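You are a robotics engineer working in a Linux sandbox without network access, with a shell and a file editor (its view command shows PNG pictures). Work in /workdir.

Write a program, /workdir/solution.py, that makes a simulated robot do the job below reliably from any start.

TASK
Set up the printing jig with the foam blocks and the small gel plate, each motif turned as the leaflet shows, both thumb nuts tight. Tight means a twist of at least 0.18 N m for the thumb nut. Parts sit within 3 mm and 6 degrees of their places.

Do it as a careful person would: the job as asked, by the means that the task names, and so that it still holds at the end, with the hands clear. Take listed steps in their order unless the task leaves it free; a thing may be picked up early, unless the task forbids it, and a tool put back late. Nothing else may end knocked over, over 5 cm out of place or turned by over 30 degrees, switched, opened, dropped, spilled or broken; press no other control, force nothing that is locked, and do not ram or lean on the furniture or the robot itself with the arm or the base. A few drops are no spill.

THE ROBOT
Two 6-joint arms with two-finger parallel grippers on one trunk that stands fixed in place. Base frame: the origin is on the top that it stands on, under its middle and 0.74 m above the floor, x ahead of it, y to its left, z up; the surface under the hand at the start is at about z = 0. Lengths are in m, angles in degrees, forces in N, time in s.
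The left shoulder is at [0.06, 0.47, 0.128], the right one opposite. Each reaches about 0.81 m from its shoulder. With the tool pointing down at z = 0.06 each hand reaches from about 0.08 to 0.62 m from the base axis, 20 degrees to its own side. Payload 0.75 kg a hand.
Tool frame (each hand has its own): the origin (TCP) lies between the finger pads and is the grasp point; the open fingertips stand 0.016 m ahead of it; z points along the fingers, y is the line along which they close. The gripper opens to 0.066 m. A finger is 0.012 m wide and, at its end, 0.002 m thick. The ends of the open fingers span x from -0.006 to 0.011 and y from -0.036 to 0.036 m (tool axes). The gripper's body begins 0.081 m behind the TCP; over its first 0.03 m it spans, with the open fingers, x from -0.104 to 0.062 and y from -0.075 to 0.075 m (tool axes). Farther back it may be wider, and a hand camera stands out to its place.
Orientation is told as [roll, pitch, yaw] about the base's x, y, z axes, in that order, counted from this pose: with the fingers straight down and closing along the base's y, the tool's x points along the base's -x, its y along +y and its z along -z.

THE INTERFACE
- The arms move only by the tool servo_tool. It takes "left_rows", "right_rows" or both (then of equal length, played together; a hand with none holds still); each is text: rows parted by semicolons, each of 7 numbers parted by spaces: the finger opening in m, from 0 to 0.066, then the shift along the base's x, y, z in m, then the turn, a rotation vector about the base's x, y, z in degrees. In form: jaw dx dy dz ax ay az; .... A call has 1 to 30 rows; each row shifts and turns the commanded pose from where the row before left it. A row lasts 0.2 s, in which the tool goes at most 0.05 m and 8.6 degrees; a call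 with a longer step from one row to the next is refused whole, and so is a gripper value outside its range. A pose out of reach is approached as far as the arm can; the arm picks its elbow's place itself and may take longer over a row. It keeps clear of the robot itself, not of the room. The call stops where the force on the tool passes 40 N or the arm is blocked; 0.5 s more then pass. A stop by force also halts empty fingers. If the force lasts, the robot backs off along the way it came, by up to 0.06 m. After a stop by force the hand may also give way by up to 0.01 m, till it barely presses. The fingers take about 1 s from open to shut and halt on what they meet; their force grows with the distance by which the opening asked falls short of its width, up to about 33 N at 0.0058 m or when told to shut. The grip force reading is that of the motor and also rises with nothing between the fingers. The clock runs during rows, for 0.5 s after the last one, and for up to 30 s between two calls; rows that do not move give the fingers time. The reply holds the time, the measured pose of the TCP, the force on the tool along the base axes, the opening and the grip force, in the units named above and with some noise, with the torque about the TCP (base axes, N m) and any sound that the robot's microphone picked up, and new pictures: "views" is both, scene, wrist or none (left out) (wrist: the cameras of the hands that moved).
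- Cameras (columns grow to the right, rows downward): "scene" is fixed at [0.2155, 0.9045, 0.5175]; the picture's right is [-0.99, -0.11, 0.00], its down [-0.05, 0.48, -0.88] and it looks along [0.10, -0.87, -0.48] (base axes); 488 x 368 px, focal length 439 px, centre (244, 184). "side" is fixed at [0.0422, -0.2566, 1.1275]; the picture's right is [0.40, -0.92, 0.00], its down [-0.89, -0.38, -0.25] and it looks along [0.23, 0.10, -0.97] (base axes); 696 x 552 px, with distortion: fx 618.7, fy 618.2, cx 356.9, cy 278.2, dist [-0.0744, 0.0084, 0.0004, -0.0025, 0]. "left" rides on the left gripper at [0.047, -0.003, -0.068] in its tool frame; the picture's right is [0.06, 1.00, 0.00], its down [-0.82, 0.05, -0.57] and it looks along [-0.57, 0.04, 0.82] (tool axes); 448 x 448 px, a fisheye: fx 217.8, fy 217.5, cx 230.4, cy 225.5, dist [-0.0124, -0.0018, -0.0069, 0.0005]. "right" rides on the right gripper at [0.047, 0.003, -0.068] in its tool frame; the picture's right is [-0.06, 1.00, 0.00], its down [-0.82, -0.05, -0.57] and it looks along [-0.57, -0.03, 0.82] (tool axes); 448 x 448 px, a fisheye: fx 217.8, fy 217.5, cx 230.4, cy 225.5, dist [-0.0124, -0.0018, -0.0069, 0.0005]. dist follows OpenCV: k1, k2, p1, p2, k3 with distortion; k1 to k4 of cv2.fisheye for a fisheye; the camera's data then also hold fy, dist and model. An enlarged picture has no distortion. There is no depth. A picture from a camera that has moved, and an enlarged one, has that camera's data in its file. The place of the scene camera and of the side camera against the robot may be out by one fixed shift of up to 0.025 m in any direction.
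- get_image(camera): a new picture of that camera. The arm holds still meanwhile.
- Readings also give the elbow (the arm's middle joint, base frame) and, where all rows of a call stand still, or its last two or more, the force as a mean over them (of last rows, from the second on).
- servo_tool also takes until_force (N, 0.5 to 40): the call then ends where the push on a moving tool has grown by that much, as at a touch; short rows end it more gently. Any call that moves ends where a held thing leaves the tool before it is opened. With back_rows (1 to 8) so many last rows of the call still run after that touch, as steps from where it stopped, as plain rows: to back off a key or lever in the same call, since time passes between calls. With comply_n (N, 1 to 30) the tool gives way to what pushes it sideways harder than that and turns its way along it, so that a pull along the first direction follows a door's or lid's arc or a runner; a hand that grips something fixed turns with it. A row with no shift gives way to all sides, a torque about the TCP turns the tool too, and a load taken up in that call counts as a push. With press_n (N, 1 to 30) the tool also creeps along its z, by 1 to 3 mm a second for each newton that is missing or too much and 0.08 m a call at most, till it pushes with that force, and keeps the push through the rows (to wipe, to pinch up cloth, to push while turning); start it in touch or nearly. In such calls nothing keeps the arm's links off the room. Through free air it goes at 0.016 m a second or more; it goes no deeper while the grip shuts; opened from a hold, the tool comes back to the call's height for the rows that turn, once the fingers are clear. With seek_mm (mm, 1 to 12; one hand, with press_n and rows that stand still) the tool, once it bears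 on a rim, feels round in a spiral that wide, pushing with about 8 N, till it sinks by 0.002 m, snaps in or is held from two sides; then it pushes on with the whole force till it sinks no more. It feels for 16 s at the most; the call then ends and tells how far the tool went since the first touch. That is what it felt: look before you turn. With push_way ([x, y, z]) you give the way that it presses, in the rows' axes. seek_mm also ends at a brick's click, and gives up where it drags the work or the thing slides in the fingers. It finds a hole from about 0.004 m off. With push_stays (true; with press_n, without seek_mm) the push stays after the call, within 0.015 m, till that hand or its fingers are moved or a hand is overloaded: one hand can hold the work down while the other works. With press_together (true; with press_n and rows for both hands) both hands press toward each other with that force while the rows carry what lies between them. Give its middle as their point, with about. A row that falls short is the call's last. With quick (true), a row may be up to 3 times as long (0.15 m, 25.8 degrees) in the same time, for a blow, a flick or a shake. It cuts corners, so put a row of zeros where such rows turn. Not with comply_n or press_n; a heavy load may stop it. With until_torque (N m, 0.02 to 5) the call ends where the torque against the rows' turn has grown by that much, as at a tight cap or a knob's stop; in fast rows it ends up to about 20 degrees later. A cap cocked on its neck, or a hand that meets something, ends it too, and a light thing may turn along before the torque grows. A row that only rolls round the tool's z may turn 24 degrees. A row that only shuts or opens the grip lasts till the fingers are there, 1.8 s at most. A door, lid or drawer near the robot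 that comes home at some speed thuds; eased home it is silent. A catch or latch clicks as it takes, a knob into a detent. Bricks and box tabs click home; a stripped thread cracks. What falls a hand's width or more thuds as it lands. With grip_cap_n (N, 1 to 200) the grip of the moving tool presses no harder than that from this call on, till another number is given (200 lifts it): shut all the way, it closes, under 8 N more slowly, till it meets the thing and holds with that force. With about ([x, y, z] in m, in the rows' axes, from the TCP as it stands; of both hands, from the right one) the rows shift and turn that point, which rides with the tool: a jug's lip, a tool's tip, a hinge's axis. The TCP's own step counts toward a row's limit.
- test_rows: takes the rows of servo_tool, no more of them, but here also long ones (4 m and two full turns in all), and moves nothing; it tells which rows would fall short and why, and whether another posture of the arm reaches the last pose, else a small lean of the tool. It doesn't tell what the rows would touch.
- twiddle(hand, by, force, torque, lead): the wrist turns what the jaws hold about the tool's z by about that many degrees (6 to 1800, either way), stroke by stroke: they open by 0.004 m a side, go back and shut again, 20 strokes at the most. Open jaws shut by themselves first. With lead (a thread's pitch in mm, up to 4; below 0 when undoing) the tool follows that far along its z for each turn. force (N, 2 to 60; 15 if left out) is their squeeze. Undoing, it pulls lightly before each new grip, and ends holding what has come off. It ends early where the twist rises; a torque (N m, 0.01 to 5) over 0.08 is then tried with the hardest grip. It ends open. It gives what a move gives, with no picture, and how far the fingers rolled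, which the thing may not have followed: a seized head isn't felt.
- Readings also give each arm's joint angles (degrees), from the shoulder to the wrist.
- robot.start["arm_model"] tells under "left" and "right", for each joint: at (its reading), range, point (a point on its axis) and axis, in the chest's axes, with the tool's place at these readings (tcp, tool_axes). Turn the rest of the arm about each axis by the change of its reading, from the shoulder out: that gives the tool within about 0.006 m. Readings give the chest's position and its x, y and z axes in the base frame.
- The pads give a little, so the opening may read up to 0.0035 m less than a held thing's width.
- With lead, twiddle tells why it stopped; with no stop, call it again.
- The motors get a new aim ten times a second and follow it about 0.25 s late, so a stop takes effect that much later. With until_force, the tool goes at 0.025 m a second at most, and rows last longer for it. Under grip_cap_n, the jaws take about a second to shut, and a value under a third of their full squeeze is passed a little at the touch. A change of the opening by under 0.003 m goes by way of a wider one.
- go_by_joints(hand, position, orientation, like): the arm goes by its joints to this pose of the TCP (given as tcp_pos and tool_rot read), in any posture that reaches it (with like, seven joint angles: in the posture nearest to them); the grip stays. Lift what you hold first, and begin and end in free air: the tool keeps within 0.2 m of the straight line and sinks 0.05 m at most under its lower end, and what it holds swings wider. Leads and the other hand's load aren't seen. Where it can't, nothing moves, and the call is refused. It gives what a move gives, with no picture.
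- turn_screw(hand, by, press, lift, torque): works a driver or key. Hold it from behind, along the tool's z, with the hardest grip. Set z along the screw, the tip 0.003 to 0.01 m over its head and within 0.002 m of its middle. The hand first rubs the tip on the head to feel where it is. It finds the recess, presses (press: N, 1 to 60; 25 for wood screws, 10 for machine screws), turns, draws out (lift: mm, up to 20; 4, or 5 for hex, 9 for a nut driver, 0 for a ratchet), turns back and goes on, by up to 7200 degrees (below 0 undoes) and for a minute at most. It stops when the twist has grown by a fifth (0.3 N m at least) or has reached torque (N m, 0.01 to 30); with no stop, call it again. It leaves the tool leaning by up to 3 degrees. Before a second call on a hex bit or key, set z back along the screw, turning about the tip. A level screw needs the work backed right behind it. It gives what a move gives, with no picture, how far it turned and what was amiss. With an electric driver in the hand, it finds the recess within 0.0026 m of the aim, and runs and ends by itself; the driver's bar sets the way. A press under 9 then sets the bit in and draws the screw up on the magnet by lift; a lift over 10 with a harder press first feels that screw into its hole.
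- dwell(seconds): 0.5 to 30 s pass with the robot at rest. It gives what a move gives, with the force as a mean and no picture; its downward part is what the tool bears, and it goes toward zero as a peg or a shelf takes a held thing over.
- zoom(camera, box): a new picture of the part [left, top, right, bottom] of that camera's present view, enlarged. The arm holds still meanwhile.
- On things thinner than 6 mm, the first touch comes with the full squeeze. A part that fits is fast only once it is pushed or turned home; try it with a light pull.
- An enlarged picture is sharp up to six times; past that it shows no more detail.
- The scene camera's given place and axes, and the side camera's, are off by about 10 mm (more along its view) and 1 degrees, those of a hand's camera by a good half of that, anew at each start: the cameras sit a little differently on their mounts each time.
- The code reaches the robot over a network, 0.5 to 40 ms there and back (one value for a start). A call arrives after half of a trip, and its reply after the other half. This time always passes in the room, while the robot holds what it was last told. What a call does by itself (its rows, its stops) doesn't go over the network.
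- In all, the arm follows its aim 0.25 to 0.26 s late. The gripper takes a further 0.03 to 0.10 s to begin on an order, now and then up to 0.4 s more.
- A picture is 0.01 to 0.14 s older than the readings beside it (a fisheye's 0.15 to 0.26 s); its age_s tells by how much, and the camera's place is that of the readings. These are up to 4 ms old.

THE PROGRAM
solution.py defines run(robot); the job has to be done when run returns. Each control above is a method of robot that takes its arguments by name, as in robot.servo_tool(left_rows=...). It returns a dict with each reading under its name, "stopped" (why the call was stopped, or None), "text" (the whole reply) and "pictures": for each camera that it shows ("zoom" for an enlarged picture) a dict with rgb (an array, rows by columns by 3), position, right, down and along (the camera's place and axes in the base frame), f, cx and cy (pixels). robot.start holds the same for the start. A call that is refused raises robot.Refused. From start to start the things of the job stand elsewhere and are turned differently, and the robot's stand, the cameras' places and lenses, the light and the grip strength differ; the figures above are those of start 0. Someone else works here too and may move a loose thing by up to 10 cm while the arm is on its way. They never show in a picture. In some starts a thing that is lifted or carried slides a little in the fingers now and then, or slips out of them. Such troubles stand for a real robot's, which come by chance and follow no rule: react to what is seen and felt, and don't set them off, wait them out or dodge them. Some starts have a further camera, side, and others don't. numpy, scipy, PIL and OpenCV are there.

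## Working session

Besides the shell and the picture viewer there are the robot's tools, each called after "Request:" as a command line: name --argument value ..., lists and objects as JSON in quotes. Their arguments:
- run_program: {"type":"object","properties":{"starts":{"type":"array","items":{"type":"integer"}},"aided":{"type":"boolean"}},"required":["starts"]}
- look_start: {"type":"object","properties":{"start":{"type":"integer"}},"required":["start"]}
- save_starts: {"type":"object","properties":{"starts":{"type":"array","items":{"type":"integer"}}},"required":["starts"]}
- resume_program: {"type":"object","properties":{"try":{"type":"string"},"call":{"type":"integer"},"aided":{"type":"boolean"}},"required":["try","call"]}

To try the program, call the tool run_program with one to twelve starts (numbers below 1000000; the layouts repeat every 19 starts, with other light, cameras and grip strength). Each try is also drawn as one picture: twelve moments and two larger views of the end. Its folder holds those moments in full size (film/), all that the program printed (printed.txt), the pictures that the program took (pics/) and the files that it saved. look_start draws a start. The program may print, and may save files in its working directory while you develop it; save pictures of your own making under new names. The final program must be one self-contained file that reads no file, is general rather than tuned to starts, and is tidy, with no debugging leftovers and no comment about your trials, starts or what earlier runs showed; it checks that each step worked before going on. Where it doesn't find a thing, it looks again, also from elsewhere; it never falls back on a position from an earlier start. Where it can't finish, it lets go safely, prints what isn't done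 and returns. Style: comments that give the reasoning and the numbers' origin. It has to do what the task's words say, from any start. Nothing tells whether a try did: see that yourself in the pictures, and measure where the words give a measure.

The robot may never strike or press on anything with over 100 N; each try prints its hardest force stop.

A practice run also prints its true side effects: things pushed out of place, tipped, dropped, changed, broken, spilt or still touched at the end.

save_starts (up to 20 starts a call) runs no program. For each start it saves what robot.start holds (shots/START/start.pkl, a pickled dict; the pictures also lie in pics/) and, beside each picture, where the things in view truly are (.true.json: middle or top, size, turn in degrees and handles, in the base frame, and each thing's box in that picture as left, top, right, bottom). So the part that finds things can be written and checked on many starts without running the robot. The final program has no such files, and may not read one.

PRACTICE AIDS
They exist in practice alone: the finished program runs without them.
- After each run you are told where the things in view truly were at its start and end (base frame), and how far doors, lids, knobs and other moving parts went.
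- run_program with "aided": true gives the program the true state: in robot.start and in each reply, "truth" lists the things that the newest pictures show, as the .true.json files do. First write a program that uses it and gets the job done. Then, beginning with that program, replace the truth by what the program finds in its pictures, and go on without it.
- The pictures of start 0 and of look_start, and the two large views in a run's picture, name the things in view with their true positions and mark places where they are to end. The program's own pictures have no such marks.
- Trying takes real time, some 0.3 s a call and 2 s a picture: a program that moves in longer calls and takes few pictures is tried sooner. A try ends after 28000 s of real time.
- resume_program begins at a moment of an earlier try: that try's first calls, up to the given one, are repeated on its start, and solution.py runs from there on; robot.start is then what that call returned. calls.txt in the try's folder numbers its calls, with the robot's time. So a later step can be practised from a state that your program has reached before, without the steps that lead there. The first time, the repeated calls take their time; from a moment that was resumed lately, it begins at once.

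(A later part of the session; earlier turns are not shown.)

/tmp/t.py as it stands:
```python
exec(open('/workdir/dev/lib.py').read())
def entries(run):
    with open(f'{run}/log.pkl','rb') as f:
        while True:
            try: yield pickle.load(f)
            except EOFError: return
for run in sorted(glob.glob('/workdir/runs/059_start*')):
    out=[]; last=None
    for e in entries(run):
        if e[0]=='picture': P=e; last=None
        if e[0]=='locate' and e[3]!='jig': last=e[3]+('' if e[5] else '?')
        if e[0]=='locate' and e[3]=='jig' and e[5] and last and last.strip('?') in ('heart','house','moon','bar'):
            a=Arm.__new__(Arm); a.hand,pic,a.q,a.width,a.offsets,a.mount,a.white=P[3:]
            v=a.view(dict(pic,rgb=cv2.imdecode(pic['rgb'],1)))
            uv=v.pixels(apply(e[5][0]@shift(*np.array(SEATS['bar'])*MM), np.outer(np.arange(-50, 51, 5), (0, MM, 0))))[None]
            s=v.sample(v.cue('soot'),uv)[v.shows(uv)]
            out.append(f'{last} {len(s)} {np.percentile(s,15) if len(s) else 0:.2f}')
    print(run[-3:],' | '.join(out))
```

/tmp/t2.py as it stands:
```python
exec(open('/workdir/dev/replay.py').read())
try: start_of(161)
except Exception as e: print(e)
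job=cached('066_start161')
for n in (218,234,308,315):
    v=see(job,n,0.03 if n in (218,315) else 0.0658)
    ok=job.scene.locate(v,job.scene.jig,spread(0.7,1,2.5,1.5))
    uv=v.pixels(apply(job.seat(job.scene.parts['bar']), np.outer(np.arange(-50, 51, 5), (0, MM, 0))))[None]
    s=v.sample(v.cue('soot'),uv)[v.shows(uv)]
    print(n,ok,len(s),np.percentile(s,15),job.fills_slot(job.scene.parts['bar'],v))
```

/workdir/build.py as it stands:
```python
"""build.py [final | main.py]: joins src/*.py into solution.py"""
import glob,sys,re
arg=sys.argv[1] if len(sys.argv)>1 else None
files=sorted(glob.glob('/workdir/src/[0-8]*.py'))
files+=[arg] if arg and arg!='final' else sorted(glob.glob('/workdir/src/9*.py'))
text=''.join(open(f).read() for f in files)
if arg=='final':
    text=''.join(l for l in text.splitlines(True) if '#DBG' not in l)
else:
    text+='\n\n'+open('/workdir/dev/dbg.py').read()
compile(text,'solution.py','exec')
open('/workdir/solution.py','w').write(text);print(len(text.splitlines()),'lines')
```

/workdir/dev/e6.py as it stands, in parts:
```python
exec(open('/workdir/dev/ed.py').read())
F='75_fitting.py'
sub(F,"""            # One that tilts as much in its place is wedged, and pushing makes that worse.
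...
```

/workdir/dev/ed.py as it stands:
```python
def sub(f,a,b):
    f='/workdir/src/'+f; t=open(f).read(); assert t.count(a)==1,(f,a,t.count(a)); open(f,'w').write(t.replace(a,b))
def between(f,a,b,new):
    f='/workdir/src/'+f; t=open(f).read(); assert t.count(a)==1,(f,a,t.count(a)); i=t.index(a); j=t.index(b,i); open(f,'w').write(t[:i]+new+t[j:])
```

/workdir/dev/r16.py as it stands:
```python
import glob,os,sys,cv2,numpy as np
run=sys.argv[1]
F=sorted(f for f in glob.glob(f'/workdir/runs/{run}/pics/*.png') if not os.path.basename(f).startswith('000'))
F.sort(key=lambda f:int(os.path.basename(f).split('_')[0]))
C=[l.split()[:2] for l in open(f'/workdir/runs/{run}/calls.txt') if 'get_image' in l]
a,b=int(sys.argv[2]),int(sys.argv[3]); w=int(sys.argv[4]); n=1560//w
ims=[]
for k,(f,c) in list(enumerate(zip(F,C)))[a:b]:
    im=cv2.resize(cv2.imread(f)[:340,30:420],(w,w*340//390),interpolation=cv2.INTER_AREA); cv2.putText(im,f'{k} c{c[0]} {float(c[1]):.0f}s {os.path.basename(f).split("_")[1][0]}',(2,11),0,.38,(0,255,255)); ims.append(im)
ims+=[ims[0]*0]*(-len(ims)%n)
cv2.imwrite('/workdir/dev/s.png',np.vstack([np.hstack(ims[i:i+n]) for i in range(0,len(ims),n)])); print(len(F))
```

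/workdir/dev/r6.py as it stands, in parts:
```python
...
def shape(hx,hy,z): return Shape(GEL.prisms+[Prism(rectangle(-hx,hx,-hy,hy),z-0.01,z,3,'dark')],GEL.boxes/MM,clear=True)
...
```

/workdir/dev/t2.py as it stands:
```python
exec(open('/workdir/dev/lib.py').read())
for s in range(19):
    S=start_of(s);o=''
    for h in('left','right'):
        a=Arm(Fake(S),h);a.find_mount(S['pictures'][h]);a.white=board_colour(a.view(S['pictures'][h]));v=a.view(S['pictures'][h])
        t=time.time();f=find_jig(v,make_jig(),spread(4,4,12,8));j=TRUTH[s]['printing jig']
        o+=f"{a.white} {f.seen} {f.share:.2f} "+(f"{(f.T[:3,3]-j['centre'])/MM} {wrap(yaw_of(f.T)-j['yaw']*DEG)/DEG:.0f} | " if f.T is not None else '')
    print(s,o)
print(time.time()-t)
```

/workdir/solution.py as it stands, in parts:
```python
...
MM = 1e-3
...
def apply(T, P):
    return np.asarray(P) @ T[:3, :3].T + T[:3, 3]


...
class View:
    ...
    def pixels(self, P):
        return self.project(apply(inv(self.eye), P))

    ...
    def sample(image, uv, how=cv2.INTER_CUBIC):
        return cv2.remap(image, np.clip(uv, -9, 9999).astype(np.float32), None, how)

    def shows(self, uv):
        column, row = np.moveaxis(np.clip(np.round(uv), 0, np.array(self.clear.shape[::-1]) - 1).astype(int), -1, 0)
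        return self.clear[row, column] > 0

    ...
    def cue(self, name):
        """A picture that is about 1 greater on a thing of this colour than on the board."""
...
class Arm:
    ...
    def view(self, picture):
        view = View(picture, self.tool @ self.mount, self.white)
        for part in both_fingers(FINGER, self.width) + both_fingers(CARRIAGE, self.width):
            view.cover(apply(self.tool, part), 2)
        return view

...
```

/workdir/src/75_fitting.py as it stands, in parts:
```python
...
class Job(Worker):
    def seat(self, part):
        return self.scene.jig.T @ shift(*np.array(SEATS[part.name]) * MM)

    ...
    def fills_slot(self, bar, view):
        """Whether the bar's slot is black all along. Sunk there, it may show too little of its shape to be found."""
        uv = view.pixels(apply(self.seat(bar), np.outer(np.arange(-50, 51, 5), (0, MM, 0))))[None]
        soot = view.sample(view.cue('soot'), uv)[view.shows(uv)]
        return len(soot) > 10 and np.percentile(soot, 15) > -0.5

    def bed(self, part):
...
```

```bash
cd /workdir && sed -i "s/v.cue('soot')/np.linalg.norm(v.chroma,axis=2)/; s/np.percentile(s,15)/np.percentile(s,85)/; s/else 0:.2f/else 0:.3f/" /tmp/t.py /tmp/t2.py; python3 /tmp/t2.py > /tmp/t2.out 2>&1 & python3 /tmp/t.py; wait; tail -8 /tmp/t2.out
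```

```text
128 heart 21 0.103 | house 21 0.154 | moon 21 0.095 | bar 21 0.026
129 heart 21 0.105 | house 21 0.129 | moon 21 0.126 | bar 21 0.027
130 heart 9 0.181 | house 12 0.181 | moon 21 0.103 | bar 21 0.024
131 heart 21 0.108 | house 21 0.106 | moon 21 0.085 | bar 21 0.023
132 heart 9 0.180 | house 12 0.208 | moon 21 0.114 | bar 21 0.020
133 heart 21 0.105 | heart 21 0.114 | house 21 0.090 | moon 21 0.149 | bar 21 0.017
134 heart 21 0.105 | house 21 0.109 | moon 21 0.141 | bar 21 0.023
135 heart 21 0.112 | heart 21 0.111 | house 14 0.115 | moon 20 0.121 | bar 21 0.020
136 heart 9 0.148 | house 14 0.141 | moon 21 0.143 | bar 21 0.020
137 heart 9 0.123 | house 21 0.090 | moon 21 0.085 | bar 21 0.027
138 heart 9 0.189 | house 12 0.190 | moon 8 0.199 | bar 21 0.023
139 heart 9 0.179 | house 12 0.191 | moon 21 0.110 | bar 21 0.020
218 False 21 0.022217872 False
234 False 21 0.022934794 False
308 True 21 0.023599358 False
315 True 21 0.024171637 False
```

```bash
cd /workdir && cat > /tmp/e.py <<'EOF'
exec(open('/workdir/dev/ed.py').read())
sub('75_fitting.py', '''        """Whether the bar's slot is black all along. Sunk there, it may show too little of its shape to be found."""
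        uv = view.pixels(apply(self.seat(bar), np.outer(np.arange(-50, 51, 5), (0, MM, 0))))[None]
        soot = view.sample(view.cue('soot'), uv)[view.shows(uv)]
        return len(soot) > 10 and np.percentile(soot, 15) > -0.5
''', '''        """Whether no wood shows along the bar's slot. Sunk there, it may show too little of its shape to be found."""
        uv = view.pixels(apply(self.seat(bar), np.outer(np.arange(-50, 51, 5), (0, MM, 0))))[None]
        chroma = np.linalg.norm(view.sample(view.chroma, uv)[view.shows(uv)], axis=1)
        return len(chroma) > 10 and np.percentile(chroma, 85) < 0.05  # the bar's is 0.02, shaded wood's over 0.08
''')
EOF
python3 /tmp/e.py && python3 build.py final && python3 dev/lint.py && python3 /tmp/t2.py && diff dev/solution_066.py solution.py; cp solution.py dev/solution_067.py
```

```text
2091 lines
undefined []
unused names ['cues', '_']
unused defs ['__init__']
unused attrs []
local unused edges {'eye'}
long []
501                    else -np.log(view.light / 0.42 + 0.01) / 0.5)
517     marks are the pattern's outlines (mm), each with the evidence due in it; later ones cover earlier ones."""
913         light = np.log(view.sample(view.light, uv, cv2.INTER_LINEAR) + 0.05)
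triple blank 0 lines 2091
218 False 21 0.022217872 True
234 False 21 0.022934794 True
308 True 21 0.023599358 True
315 True 21 0.024171637 True
1821a1822,1827
>     def fills_slot(self, bar, view):
>         """Whether no wood shows along the bar's slot. Sunk there, it may show too little of its shape to be found."""
>         uv = view.pixels(apply(self.seat(bar), np.outer(np.arange(-50, 51, 5), (0, MM, 0))))[None]
>         chroma = np.linalg.norm(view.sample(view.chroma, uv)[view.shows(uv)], axis=1)
>         return len(chroma) > 10 and np.percentile(chroma, 85) < 0.05  # the bar's is 0.02, shaded wood's over 0.08
> 
1832c1838,1840
<             if not found:
---
>             if not found and not attempt and part.name == 'bar' and self.fills_slot(part, view):
>                 part.T = self.seat(part)  # the finger will feel whether it is down
>             elif not found:
1895c1903,1906
<             if not self.find_jig(arm, view):
---
>             steady = self.find_jig(arm, view)
>             if any(step) and np.linalg.norm(self.misplacement(part, part.T)[3:5]) < 4 * MM:
>                 raise Setback(f'the {part.name} has caught on its stud')  # for the jig has come along
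>             if not steady:
1933c1944,1946
<                 continue
---
>                 if self.comes_loose(2 * MM):
>                     continue
>                 return  # the rubbing has started the thread
```

Request:
run_program --starts '[156,161,164,165,166,167,168,169,170,171,172,173]'

```text
start 156: the program ran to its end; ended at 1234 s after 687 calls; force stops 0; side effects: none; picture: runs/068_start156/film.png
truly, at the start (base frame, m): printing jig middle [0.234, -0.045, 0.025], turned 80.0 degrees; pink heart block middle [0.077, 0.088, 0.011], turned -120.0 degrees; green tree block middle [0.291, 0.19, 0.017], turned 72.0 degrees; yellow house block middle [0.486, 0.285, 0.017], turned 136.0 degrees; blue fish block middle [0.387, -0.147, 0.017], turned -162.0 degrees; purple moon block middle [0.248, 0.256, 0.017], turned -83.0 degrees; orange boat block middle [0.478, 0.039, 0.017], turned 16.0 degrees; black lock bar middle [0.375, 0.381, 0.016], turned 58.0 degrees; small gel plate middle [0.383, 0.29, 0.017], turned -87.0 degrees; red paper frame middle [0.288, -0.319, 0.027], turned -87.0 degrees; thumb nut middle [0.448, -0.468, 0.014], turned -40.0 degrees; thumb nut middle [0.505, -0.43, 0.014], turned -14.0 degrees; white work board middle [0.473, -0.048, 0.007], turned -90.0 degrees; leaflet middle [0.622, -0.048, 0.139], turned -90.0 degrees
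truly, at the end (base frame, m): printing jig middle [0.234, -0.041, 0.025], turned 79.0 degrees; pink heart block middle [0.194, -0.093, 0.029], turned 79.0 degrees; green tree block middle [0.201, -0.054, 0.029], turned 79.0 degrees; yellow house block middle [0.233, -0.1, 0.029], turned 79.0 degrees; blue fish block middle [0.24, -0.061, 0.029], turned 79.0 degrees; purple moon block middle [0.273, -0.108, 0.029], turned 79.0 degrees; orange boat block middle [0.279, -0.069, 0.029], turned 79.0 degrees; black lock bar middle [0.229, -0.128, 0.028], turned 79.0 degrees; small gel plate middle [0.255, 0.014, 0.029], turned -101.0 degrees; red paper frame middle [0.234, -0.04, 0.041], turned 79.0 degrees; thumb nut middle [0.178, 0.051, 0.044], turned 163.0 degrees; thumb nut middle [0.148, -0.106, 0.044], turned -159.0 degrees; folded teal t-shirt middle [0.292, 0.686, 0.03], turned -89.0 degrees; folded teal t-shirt middle [0.298, 0.691, 0.01], turned -91.0 degrees; pink t-shirt middle [0.509, 0.702, 0.033]

start 161: the program ran to its end; ended at 1103 s after 596 calls; force stops 0; side effects: none; picture: runs/068_start161/film.png
truly, at the start (base frame, m): printing jig middle [0.211, -0.068, 0.025], turned -17.0 degrees; pink heart block middle [0.426, 0.073, 0.017], turned -166.0 degrees; green tree block middle [0.165, 0.123, 0.011], turned -83.0 degrees; yellow house block middle [0.308, 0.165, 0.017], turned 144.0 degrees; blue fish block middle [0.486, 0.358, 0.017], turned -14.0 degrees; purple moon block middle [0.279, 0.376, 0.017], turned 71.0 degrees; orange boat block middle [0.542, 0.208, 0.017], turned 31.0 degrees; black lock bar middle [0.478, 0.461, 0.01], turned 86.0 degrees; small gel plate middle [0.383, 0.332, 0.017],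 turned -71.0 degrees; red paper frame middle [0.384, -0.31, 0.027], turned -90.0 degrees; thumb nut middle [0.426, -0.161, 0.014], turned -150.0 degrees; thumb nut middle [0.305, -0.457, 0.014], turned 87.0 degrees; white work board middle [0.473, -0.048, 0.007], turned -90.0 degrees; leaflet middle [0.622, -0.048, 0.139], turned -90.0 degrees
truly, at the end (base frame, m): printing jig middle [0.211, -0.068, 0.025], turned -16.0 degrees; pink heart block middle [0.163, -0.023, 0.029], turned -16.0 degrees; green tree block middle [0.201, -0.034, 0.029], turned -16.0 degrees; yellow house block middle [0.152, -0.061, 0.029], turned -16.0 degrees; blue fish block middle [0.19, -0.072, 0.029], turned -16.0 degrees; purple moon block middle [0.141, -0.1, 0.029], turned -16.0 degrees; orange boat block middle [0.179, -0.111, 0.029], turned -16.0 degrees; black lock bar middle [0.125, -0.052, 0.028], turned -16.0 degrees; small gel plate middle [0.264, -0.095, 0.029], turned 164.0 degrees; red paper frame middle [0.211, -0.067, 0.041], turned -16.0 degrees; thumb nut middle [0.308, -0.021, 0.044], turned -23.0 degrees; thumb nut middle [0.154, 0.024, 0.044], turned -179.0 degrees; folded teal t-shirt middle [0.292, 0.686, 0.03], turned -89.0 degrees

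start 164: the program ran to its end; ended at 1097 s after 613 calls; force stops 0; side effects: none; picture: runs/068_start164/film.png
truly, at the start (base frame, m): printing jig middle [0.249, 0.011, 0.025], turned 7.0 degrees; pink heart block middle [0.341, 0.226, 0.017], turned 85.0 degrees; green tree block middle [0.225, 0.37, 0.017], turned 75.0 degrees; yellow house block middle [0.192, 0.287, 0.017], turned -166.0 degrees; blue fish block middle [0.159, 0.222, 0.017], turned 127.0 degrees; purple moon block middle [0.389, 0.482, 0.014], turned 6.0 degrees; orange boat block middle [0.295, 0.478, 0.015], turned 57.0 degrees; black lock bar middle [0.357, 0.15, 0.016], turned -88.0 degrees; small gel plate middle [0.38, 0.335, 0.017], turned -78.0 degrees; red paper frame middle [0.179, -0.253, 0.019], turned -141.0 degrees; thumb nut middle [0.474, -0.412, 0.014], turned -39.0 degrees; thumb nut middle [0.454, -0.273, 0.014], turned 109.0 degrees; white work board middle [0.423, 0.002, 0.007], turned -90.0 degrees; leaflet middle [0.572, 0.002, 0.139], turned -90.0 degrees
truly, at the end (base frame, m): printing jig middle [0.247, 0.009, 0.025], turned 9.0 degrees; pink heart block middle [0.185, 0.029, 0.029], turned 9.0 degrees; green tree block middle [0.225, 0.035, 0.029], turned 9.0 degrees; yellow house block middle [0.192, -0.012, 0.029], turned 9.0 degrees; blue fish block middle [0.231, -0.004, 0.029], turned 9.0 degrees; purple moon block middle [0.198, -0.051, 0.029], turned 9.0 degrees; orange boat block middle [0.237, -0.045, 0.029], turned 9.0 degrees; black lock bar middle [0.165, -0.017, 0.028], turned 9.0 degrees; small gel plate middle [0.307, 0.006, 0.029], turned 9.0 degrees; red paper frame middle [0.248, 0.009, 0.041], turned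 9.0 degrees; thumb nut middle [0.315, 0.092, 0.044], turned 150.0 degrees; thumb nut middle [0.157, 0.067, 0.044], turned -162.0 degrees; folded teal t-shirt middle [0.242, 0.736, 0.03], turned -89.0 degrees; folded teal t-shirt middle [0.248, 0.741, 0.01], turned -91.0 degrees; pink t-shirt middle [0.459, 0.752, 0.033]

start 165: the program ran to its end; ended at 1098 s after 605 calls; force stops 0; side effects: none; picture: runs/068_start165/film.png
truly, at the start (base frame, m): printing jig middle [0.314, 0.002, 0.025], turned -90.0 degrees; pink heart block middle [0.31, 0.34, 0.017], turned 97.0 degrees; green tree block middle [0.228, 0.259, 0.017], turned 53.0 degrees; yellow house block middle [0.338, 0.262, 0.017], turned -175.0 degrees; blue fish block middle [0.172, 0.141, 0.017], turned 90.0 degrees; purple moon block middle [0.164, 0.06, 0.017], turned -68.0 degrees; orange boat block middle [0.195, 0.367, 0.017], turned -176.0 degrees; black lock bar middle [0.457, 0.463, 0.016], turned -168.0 degrees; small gel plate middle [0.304, 0.496, 0.015], turned -22.0 degrees; red paper frame middle [0.201, -0.273, 0.023], turned -145.0 degrees; thumb nut middle [0.43, -0.434, 0.014], turned -152.0 degrees; thumb nut middle [0.466, -0.341, 0.014], turned -90.0 degrees; white work board middle [0.423, 0.002, 0.007], turned -90.0 degrees; leaflet middle [0.572, 0.002, 0.139], turned -90.0 degrees
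truly, at the end (base frame, m): printing jig middle [0.312, 0.002, 0.025], turned -90.0 degrees; pink heart block middle [0.342, 0.059, 0.029], turned -90.0 degrees; green tree block middle [0.342, 0.02, 0.029], turned -90.0 degrees; yellow house block middle [0.302, 0.06, 0.029], turned -90.0 degrees; blue fish block middle [0.302, 0.02, 0.029], turned -90.0 degrees; purple moon block middle [0.262, 0.06, 0.029], turned -90.0 degrees; orange boat block middle [0.262, 0.02, 0.029], turned -90.0 degrees; black lock bar middle [0.303, 0.087, 0.028], turned 90.0 degrees; small gel plate middle [0.301, -0.057, 0.029], turned 90.0 degrees; red paper frame middle [0.312, 0.003, 0.041], turned -90.0 degrees; thumb nut middle [0.384, 0.081, 0.044], turned -64.0 degrees; thumb nut middle [0.384, -0.079, 0.044], turned 110.0 degrees; folded teal t-shirt middle [0.242, 0.736, 0.03], turned -89.0 degrees; folded teal t-shirt middle [0.248, 0.741, 0.01], turned -91.0 degrees; pink t-shirt middle [0.459, 0.752, 0.033]

start 166: the program ran to its end; ended at 1197 s after 675 calls; force stops 0; side effects: none; picture: runs/068_start166/film.png
truly, at the start (base frame, m): printing jig middle [0.388, -0.001, 0.025], turned -71.0 degrees; pink heart block middle [0.42, 0.404, 0.017], turned 125.0 degrees; green tree block middle [0.219, 0.095, 0.017], turned 56.0 degrees; yellow house block middle [0.226, -0.023, 0.017], turned 85.0 degrees; blue fish block middle [0.362, 0.314, 0.017], turned -24.0 degrees; purple moon block middle [0.235, 0.308, 0.017], turned -103.0 degrees; orange boat block middle [0.225, 0.23, 0.017], turned 119.0 degrees; black lock bar middle [0.298, 0.349, 0.016], turned 177.0 degrees; small gel plate middle [0.385, 0.508, 0.014], turned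 41.0 degrees; red paper frame middle [0.384, -0.26, 0.027], turned -90.0 degrees; thumb nut middle [0.557, -0.244, 0.014], turned 60.0 degrees; thumb nut middle [0.255, -0.41, 0.014], turned 11.0 degrees; white work board middle [0.473, 0.002, 0.007], turned -90.0 degrees; leaflet middle [0.622, 0.002, 0.139], turned -90.0 degrees
truly, at the end (base frame, m): printing jig middle [0.384, -0.006, 0.025], turned -73.0 degrees; pink heart block middle [0.395, 0.058, 0.029], turned -73.0 degrees; green tree block middle [0.407, 0.02, 0.029], turned -73.0 degrees; yellow house block middle [0.357, 0.046, 0.029], turned -73.0 degrees; blue fish block middle [0.369, 0.009, 0.029], turned -73.0 degrees; purple moon block middle [0.318, 0.034, 0.029], turned -73.0 degrees; orange boat block middle [0.33, -0.003, 0.029], turned -73.0 degrees; black lock bar middle [0.349, 0.073, 0.028], turned 107.0 degrees; small gel plate middle [0.391, -0.065, 0.029], turned -73.0 degrees; red paper frame middle [0.384, -0.006, 0.041], turned -73.0 degrees; thumb nut middle [0.429, 0.092, 0.044], turned 144.0 degrees; thumb nut middle [0.477, -0.061, 0.044], turned -44.0 degrees; folded teal t-shirt middle [0.292, 0.736, 0.03], turned -89.0 degrees; folded teal t-shirt middle [0.298, 0.741, 0.01], turned -91.0 degrees; pink t-shirt middle [0.509, 0.752, 0.033]

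start 167: the program ran to its end; ended at 1033 s after 568 calls; force stops 0; side effects: none; picture: runs/068_start167/film.png
truly, at the start (base frame, m): printing jig middle [0.314, 0.002, 0.025], turned -90.0 degrees; pink heart block middle [0.413, 0.252, 0.017], turned -86.0 degrees; green tree block middle [0.437, 0.364, 0.017], turned -32.0 degrees; yellow house block middle [0.188, 0.193, 0.017], turned -153.0 degrees; blue fish block middle [0.413, 0.177, 0.017], turned 3.0 degrees; purple moon block middle [0.483, 0.261, 0.017], turned 80.0 degrees; orange boat block middle [0.333, 0.177, 0.017], turned -88.0 degrees; black lock bar middle [0.275, 0.451, 0.016], turned 73.0 degrees; small gel plate middle [0.267, 0.327, 0.017], turned -96.0 degrees; red paper frame middle [0.196, -0.276, 0.023], turned -12.0 degrees; thumb nut middle [0.408, -0.186, 0.014], turned -174.0 degrees; thumb nut middle [0.417, -0.44, 0.014], turned 8.0 degrees; white work board middle [0.423, 0.002, 0.007], turned -90.0 degrees; leaflet middle [0.572, 0.002, 0.139], turned -90.0 degrees
truly, at the end (base frame, m): printing jig middle [0.313, 0.002, 0.025], turned -90.0 degrees; pink heart block middle [0.342, 0.06, 0.029], turned -90.0 degrees; green tree block middle [0.342, 0.02, 0.029], turned -90.0 degrees; yellow house block middle [0.302, 0.06, 0.029], turned -90.0 degrees; blue fish block middle [0.302, 0.02, 0.029], turned -90.0 degrees; purple moon block middle [0.263, 0.059, 0.029], turned -90.0 degrees; orange boat block middle [0.263, 0.02, 0.029], turned -90.0 degrees; black lock bar middle [0.302, 0.087, 0.028], turned -90.0 degrees; small gel plate middle [0.302, -0.057, 0.029], turned 90.0 degrees; red paper frame middle [0.313, 0.001, 0.041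], turned -90.0 degrees; thumb nut middle [0.384, 0.082, 0.044], turned -100.0 degrees; thumb nut middle [0.385, -0.078, 0.044], turned -171.0 degrees; folded teal t-shirt middle [0.242, 0.736, 0.03], turned -89.0 degrees; folded teal t-shirt middle [0.248, 0.742, 0.01], turned -91.0 degrees; pink t-shirt middle [0.459, 0.752, 0.033]

start 168: the program ran to its end; ended at 1305 s after 732 calls; force stops 0; side effects: none; picture: runs/068_start168/film.png
truly, at the start (base frame, m): printing jig middle [0.364, -0.048, 0.025], turned -90.0 degrees; pink heart block middle [0.484, 0.355, 0.017], turned 122.0 degrees; green tree block middle [0.211, 0.092, 0.017], turned 156.0 degrees; yellow house block middle [0.377, 0.153, 0.017], turned -178.0 degrees; blue fish block middle [0.228, 0.026, 0.017], turned 132.0 degrees; purple moon block middle [0.396, 0.325, 0.017], turned -34.0 degrees; orange boat block middle [0.521, 0.286, 0.017], turned 31.0 degrees; black lock bar middle [0.379, 0.39, 0.016], turned 81.0 degrees; small gel plate middle [0.264, 0.314, 0.017], turned 93.0 degrees; red paper frame middle [0.384, -0.31, 0.027], turned -90.0 degrees; thumb nut middle [0.479, -0.528, 0.012], turned 1.0 degrees; thumb nut middle [0.405, -0.556, 0.008], turned -99.0 degrees; white work board middle [0.473, -0.048, 0.007], turned -90.0 degrees; leaflet middle [0.622, -0.048, 0.139], turned -90.0 degrees
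truly, at the end (base frame, m): printing jig middle [0.366, -0.048, 0.025], turned -90.0 degrees; pink heart block middle [0.395, 0.01, 0.029], turned -90.0 degrees; green tree block middle [0.395, -0.029, 0.029], turned -90.0 degrees; yellow house block middle [0.355, 0.01, 0.029], turned -90.0 degrees; blue fish block middle [0.356, -0.029, 0.029], turned -90.0 degrees; purple moon block middle [0.315, 0.01, 0.029], turned -90.0 degrees; orange boat block middle [0.316, -0.029, 0.029], turned -90.0 degrees; black lock bar middle [0.356, 0.038, 0.028], turned -90.0 degrees; small gel plate middle [0.355, -0.106, 0.029], turned -90.0 degrees; red paper frame middle [0.366, -0.046, 0.041], turned -90.0 degrees; thumb nut middle [0.438, 0.032, 0.044], turned -81.0 degrees; thumb nut middle [0.438, -0.128, 0.044], turned -120.0 degrees

start 169: the program ran to its end; ended at 1045 s after 567 calls; force stops 0; side effects: none; picture: runs/068_start169/film.png
truly, at the start (base frame, m): printing jig middle [0.224, 0.011, 0.025], turned -109.0 degrees; pink heart block middle [0.228, 0.238, 0.017], turned 172.0 degrees; green tree block middle [0.395, -0.05, 0.017], turned -153.0 degrees; yellow house block middle [0.448, 0.406, 0.017], turned -93.0 degrees; blue fish block middle [0.295, 0.337, 0.017], turned -27.0 degrees; purple moon block middle [0.231, 0.412, 0.017], turned 14.0 degrees; orange boat block middle [0.435, 0.319, 0.017], turned -18.0 degrees; black lock bar middle [0.367, 0.391, 0.016], turned 13.0 degrees; small gel plate middle [0.107, 0.301, 0.015], turned -58.0 degrees; red paper frame middle [0.173, -0.265, 0.021], turned -166.0 degrees; thumb nut middle [0.431, -0.229, 0.014], turned 89.0 degrees; thumb nut middle [0.436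, -0.515, 0.008], turned 66.0 degrees; white work board middle [0.423, 0.002, 0.007], turned -90.0 degrees; leaflet middle [0.572, 0.002, 0.139], turned -90.0 degrees
truly, at the end (base frame, m): printing jig middle [0.224, 0.01, 0.025], turned -109.0 degrees; pink heart block middle [0.27, 0.055, 0.029], turned -109.0 degrees; green tree block middle [0.258, 0.017, 0.029], turned -109.0 degrees; yellow house block middle [0.233, 0.068, 0.029], turned -109.0 degrees; blue fish block middle [0.22, 0.03, 0.029], turned -109.0 degrees; purple moon block middle [0.195, 0.081, 0.029], turned -109.0 degrees; orange boat block middle [0.183, 0.043, 0.029], turned -109.0 degrees; black lock bar middle [0.242, 0.094, 0.028], turned -109.0 degrees; small gel plate middle [0.195, -0.042, 0.029], turned -109.0 degrees; red paper frame middle [0.224, 0.011, 0.041], turned -109.0 degrees; thumb nut middle [0.266, -0.089, 0.044], turned -168.0 degrees; thumb nut middle [0.318, 0.062, 0.044], turned 115.0 degrees; folded teal t-shirt middle [0.242, 0.736, 0.03], turned -89.0 degrees; folded teal t-shirt middle [0.248, 0.742, 0.01], turned -91.0 degrees

start 170: the program ran to its end; ended at 1323 s after 768 calls; force stops 0; side effects: none; picture: runs/068_start170/film.png
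truly, at the start (base frame, m): printing jig middle [0.364, -0.048, 0.025], turned -90.0 degrees; pink heart block middle [0.343, 0.385, 0.017], turned -86.0 degrees; green tree block middle [0.36, 0.229, 0.017], turned 119.0 degrees; yellow house block middle [0.451, 0.466, 0.011], turned 52.0 degrees; blue fish block middle [0.439, 0.116, 0.017], turned -80.0 degrees; purple moon block middle [0.538, 0.232, 0.017], turned 151.0 degrees; orange boat block middle [0.119, 0.039, 0.011], turned -112.0 degrees; black lock bar middle [0.511, 0.322, 0.016], turned 59.0 degrees; small gel plate middle [0.332, 0.299, 0.017], turned 93.0 degrees; red paper frame middle [0.514, -0.445, 0.024], turned 44.0 degrees; thumb nut middle [0.253, -0.412, 0.014], turned 168.0 degrees; thumb nut middle [0.253, -0.324, 0.014], turned 169.0 degrees; white work board middle [0.473, -0.048, 0.007], turned -90.0 degrees; leaflet middle [0.622, -0.048, 0.139], turned -90.0 degrees
truly, at the end (base frame, m): printing jig middle [0.367, -0.049, 0.025], turned -90.0 degrees; pink heart block middle [0.397, 0.008, 0.029], turned -90.0 degrees; green tree block middle [0.397, -0.031, 0.029], turned -90.0 degrees; yellow house block middle [0.358, 0.009, 0.029], turned -90.0 degrees; blue fish block middle [0.357, -0.031, 0.029], turned -90.0 degrees; purple moon block middle [0.317, 0.009, 0.029], turned -90.0 degrees; orange boat block middle [0.317, -0.031, 0.029], turned -90.0 degrees; black lock bar middle [0.358, 0.036, 0.028], turned -90.0 degrees; small gel plate middle [0.356, -0.107, 0.029], turned -90.0 degrees; red paper frame middle [0.368, -0.049, 0.041], turned -90.0 degrees; thumb nut middle [0.439, -0.13, 0.044], turned -135.0 degrees; thumb nut middle [0.44, 0.03, 0.044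], turned 71.0 degrees; folded teal t-shirt middle [0.292, 0.686, 0.03], turned -89.0 degrees; folded teal t-shirt middle [0.298, 0.692, 0.01], turned -91.0 degrees; pink t-shirt middle [0.509, 0.702, 0.033]

start 171: the program ran to its end; ended at 1197 s after 661 calls; force stops 0; side effects: none; picture: runs/068_start171/film.png
truly, at the start (base frame, m): printing jig middle [0.3, -0.103, 0.025], turned -177.0 degrees; pink heart block middle [0.427, 0.321, 0.017], turned -86.0 degrees; green tree block middle [0.175, 0.126, 0.013], turned -61.0 degrees; yellow house block middle [0.466, 0.013, 0.017], turned -150.0 degrees; blue fish block middle [0.51, 0.285, 0.017], turned 111.0 degrees; purple moon block middle [0.24, 0.208, 0.017], turned -34.0 degrees; orange boat block middle [0.4, 0.162, 0.017], turned -149.0 degrees; black lock bar middle [0.279, 0.354, 0.016], turned 100.0 degrees; small gel plate middle [0.358, 0.436, 0.015], turned -78.0 degrees; red paper frame middle [0.28, -0.363, 0.025], turned -175.0 degrees; thumb nut middle [0.502, -0.53, 0.012], turned 6.0 degrees; thumb nut middle [0.505, -0.304, 0.014], turned 75.0 degrees; white work board middle [0.473, -0.048, 0.007], turned -90.0 degrees; leaflet middle [0.622, -0.048, 0.139], turned -90.0 degrees
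truly, at the end (base frame, m): printing jig middle [0.301, -0.101, 0.025], turned -177.0 degrees; pink heart block middle [0.36, -0.128, 0.029], turned -177.0 degrees; green tree block middle [0.321, -0.13, 0.029], turned -177.0 degrees; yellow house block middle [0.359, -0.089, 0.029], turned -177.0 degrees; blue fish block middle [0.319, -0.091, 0.029], turned -177.0 degrees; purple moon block middle [0.357, -0.048, 0.029], turned -177.0 degrees; orange boat block middle [0.317, -0.05, 0.029], turned -177.0 degrees; black lock bar middle [0.388, -0.087, 0.028], turned -177.0 degrees; small gel plate middle [0.242, -0.094, 0.029], turned -177.0 degrees; red paper frame middle [0.302, -0.102, 0.041], turned -177.0 degrees; thumb nut middle [0.385, -0.17, 0.044], turned -71.0 degrees; thumb nut middle [0.225, -0.177, 0.044], turned 176.0 degrees; folded teal t-shirt middle [0.292, 0.686, 0.03], turned -89.0 degrees; folded teal t-shirt middle [0.298, 0.692, 0.01], turned -91.0 degrees; pink t-shirt middle [0.509, 0.702, 0.033]

start 172: the program ran to its end; ended at 1087 s after 619 calls; force stops 0; side effects: none; picture: runs/068_start172/film.png
truly, at the start (base frame, m): printing jig middle [0.314, 0.002, 0.025], turned -90.0 degrees; pink heart block middle [0.232, 0.377, 0.017], turned 7.0 degrees; green tree block middle [0.436, 0.361, 0.017], turned -131.0 degrees; yellow house block middle [0.397, 0.277, 0.017], turned -166.0 degrees; blue fish block middle [0.161, 0.12, 0.017], turned -59.0 degrees; purple moon block middle [0.391, 0.198, 0.017], turned -91.0 degrees; orange boat block middle [0.304, 0.16, 0.017], turned 177.0 degrees; black lock bar middle [0.157, 0.273, 0.016], turned 50.0 degrees; small gel plate middle [0.266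, 0.508, 0.015], turned -161.0 degrees; red paper frame middle [0.289, -0.318, 0.025], turned 171.0 degrees; thumb nut middle [0.173, -0.162, 0.014], turned 127.0 degrees; thumb nut middle [0.285, -0.506, 0.008], turned 9.0 degrees; white work board middle [0.423, 0.002, 0.007], turned -90.0 degrees; leaflet middle [0.572, 0.002, 0.139], turned -90.0 degrees
truly, at the end (base frame, m): printing jig middle [0.312, 0.002, 0.025], turned -90.0 degrees; pink heart block middle [0.342, 0.06, 0.029], turned -90.0 degrees; green tree block middle [0.342, 0.02, 0.029], turned -90.0 degrees; yellow house block middle [0.302, 0.06, 0.029], turned -90.0 degrees; blue fish block middle [0.302, 0.02, 0.029], turned -90.0 degrees; purple moon block middle [0.262, 0.06, 0.029], turned -90.0 degrees; orange boat block middle [0.263, 0.02, 0.029], turned -90.0 degrees; black lock bar middle [0.303, 0.088, 0.028], turned -90.0 degrees; small gel plate middle [0.301, -0.056, 0.029], turned 90.0 degrees; red paper frame middle [0.313, 0.002, 0.041], turned -90.0 degrees; thumb nut middle [0.384, 0.082, 0.044], turned -137.0 degrees; thumb nut middle [0.384, -0.078, 0.044], turned 102.0 degrees; folded teal t-shirt middle [0.242, 0.736, 0.03], turned -89.0 degrees; folded teal t-shirt middle [0.248, 0.741, 0.01], turned -91.0 degrees; pink t-shirt middle [0.459, 0.752, 0.033]

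start 173: the program ran to its end; ended at 1043 s after 584 calls; force stops 0; side effects: none; picture: runs/068_start173/film.png
truly, at the start (base frame, m): printing jig middle [0.346, -0.046, 0.025], turned -175.0 degrees; pink heart block middle [0.239, 0.282, 0.017], turned 115.0 degrees; green tree block middle [0.389, 0.333, 0.017], turned -148.0 degrees; yellow house block middle [0.511, 0.365, 0.017], turned 170.0 degrees; blue fish block middle [0.286, 0.167, 0.017], turned 151.0 degrees; purple moon block middle [0.319, 0.327, 0.017], turned -40.0 degrees; orange boat block middle [0.2, 0.171, 0.017], turned -106.0 degrees; black lock bar middle [0.41, 0.4, 0.016], turned -73.0 degrees; small gel plate middle [0.329, 0.48, 0.015], turned -86.0 degrees; red paper frame middle [0.318, -0.272, 0.023], turned 6.0 degrees; thumb nut middle [0.243, -0.415, 0.014], turned 119.0 degrees; thumb nut middle [0.511, -0.509, 0.008], turned 131.0 degrees; white work board middle [0.473, 0.002, 0.007], turned -90.0 degrees; leaflet middle [0.622, 0.002, 0.139], turned -90.0 degrees
truly, at the end (base frame, m): printing jig middle [0.347, -0.05, 0.025], turned -175.0 degrees; pink heart block middle [0.407, -0.074, 0.029], turned -175.0 degrees; green tree block middle [0.368, -0.078, 0.029], turned -175.0 degrees; yellow house block middle [0.404, -0.034, 0.029], turned -175.0 degrees; blue fish block middle [0.365, -0.038, 0.029], turned -175.0 degrees; purple moon block middle [0.401, 0.006, 0.029], turned -175.0 degrees; orange boat block middle [0.361, 0.003, 0.029], turned -175.0 degrees; black lock bar middle [0.433, -0.033, 0.028], turned -175.0 degrees; small gel plate middle [0.288, -0.044, 0.029], turned -175.0 degrees; red paper frame middle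 [0.348, -0.05, 0.041], turned -175.0 degrees; thumb nut middle [0.274, -0.128, 0.044], turned -92.0 degrees; thumb nut middle [0.433, -0.115, 0.044], turned -175.0 degrees; folded teal t-shirt middle [0.292, 0.736, 0.03], turned -89.0 degrees; folded teal t-shirt middle [0.298, 0.741, 0.01], turned -91.0 degrees; pink t-shirt middle [0.509, 0.752, 0.033]
```

```bash
cd /workdir; cmp solution.py runs/068_start173/solution.py && echo same; for d in runs/068_start*; do echo $d $(wc -c < $d/printed.txt) $(grep -c get_image $d/calls.txt); done
grep -nE "DBG|open\(|pickle|say\(|\blog\('|truth" solution.py | head
python3 - <<'EOF'
import numpy as np
D={156:(79,[234,-41,194,-93,201,-54,233,-100,240,-61,273,-108,279,-69,229,-128,255,14,234,-40]),
161:(-16,[211,-68,163,-23,201,-34,152,-61,190,-72,141,-100,179,-111,125,-52,264,-95,211,-67]),
164:(9,[247,9,185,29,225,35,192,-12,231,-4,198,-51,237,-45,165,-17,307,6,248,9]),
165:(-90,[312,2,342,59,342,20,302,60,302,20,262,60,262,20,303,87,301,-57,312,3]),
166:(-73,[384,-6,395,58,407,20,357,46,369,9,318,34,330,-3,349,73,391,-65,384,-6]),
167:(-90,[313,2,342,60,342,20,302,60,302,20,263,59,263,20,302,87,302,-57,313,1]),
168:(-90,[366,-48,395,10,395,-29,355,10,356,-29,315,10,316,-29,356,38,355,-106,366,-46]),
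169:(-109,[224,10,270,55,258,17,233,68,220,30,195,81,183,43,242,94,195,-42,224,11]),
170:(-90,[367,-49,397,8,397,-31,358,9,357,-31,317,9,317,-31,358,36,356,-107,368,-49]),
171:(-177,[301,-101,360,-128,321,-130,359,-89,319,-91,357,-48,317,-50,388,-87,242,-94,302,-102]),
172:(-90,[312,2,342,60,342,20,302,60,302,20,262,60,263,20,303,88,301,-56,313,2]),
173:(-175,[347,-50,407,-74,368,-78,404,-34,365,-38,401,6,361,3,433,-33,288,-44,348,-50])}
S=np.array([(-58.5,29.2),(-18.4,29.2),(-58.5,-10.9),(-18.4,-10.9),(-58.5,-51),(-18.4,-51),(-86.4,-11),(58.5,-11),(0,0)])
for s,(a,p) in D.items():
    p=np.reshape(p,(-1,2)); a=np.radians(a); R=np.array([[np.cos(a),-np.sin(a)],[np.sin(a),np.cos(a)]])
    print(s,'max off %.1f mm'%np.linalg.norm((p[1:]-p[0])@R-S,axis=1).max())
EOF
python3 - <<'EOF'
import subprocess,cv2,numpy as np
for name,ss in (('a',(156,161,164,165)),('b',(166,167,168,169)),('c',(170,171,172,173))):
    ims=[]
    for s in ss:
        subprocess.run(['python3','dev/r16.py',f'068_start{s}','23','200','86'],capture_output=True)
        im=cv2.imread('dev/s.png'); bar=np.zeros((16,im.shape[1],3),np.uint8); cv2.putText(bar,f'start {s}',(2,12),0,.5,(255,255,255)); ims+=[bar,im]
    cv2.imwrite(f'dev/sheet068{name}.png',np.vstack(ims))
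EOF
```

```text
same
runs/068_start156 0 89
runs/068_start161 0 78
runs/068_start164 0 79
runs/068_start165 0 88
runs/068_start166 0 92
runs/068_start167 0 75
runs/068_start168 0 98
runs/068_start169 0 75
runs/068_start170 0 95
runs/068_start171 0 87
runs/068_start172 0 83
runs/068_start173 0 77
156 max off 1.6 mm
161 max off 2.8 mm
164 max off 2.3 mm
165 max off 2.4 mm
166 max off 1.0 mm
167 max off 1.8 mm
168 max off 2.0 mm
169 max off 1.6 mm
170 max off 2.4 mm
171 max off 2.0 mm
172 max off 2.0 mm
173 max off 1.7 mm
```

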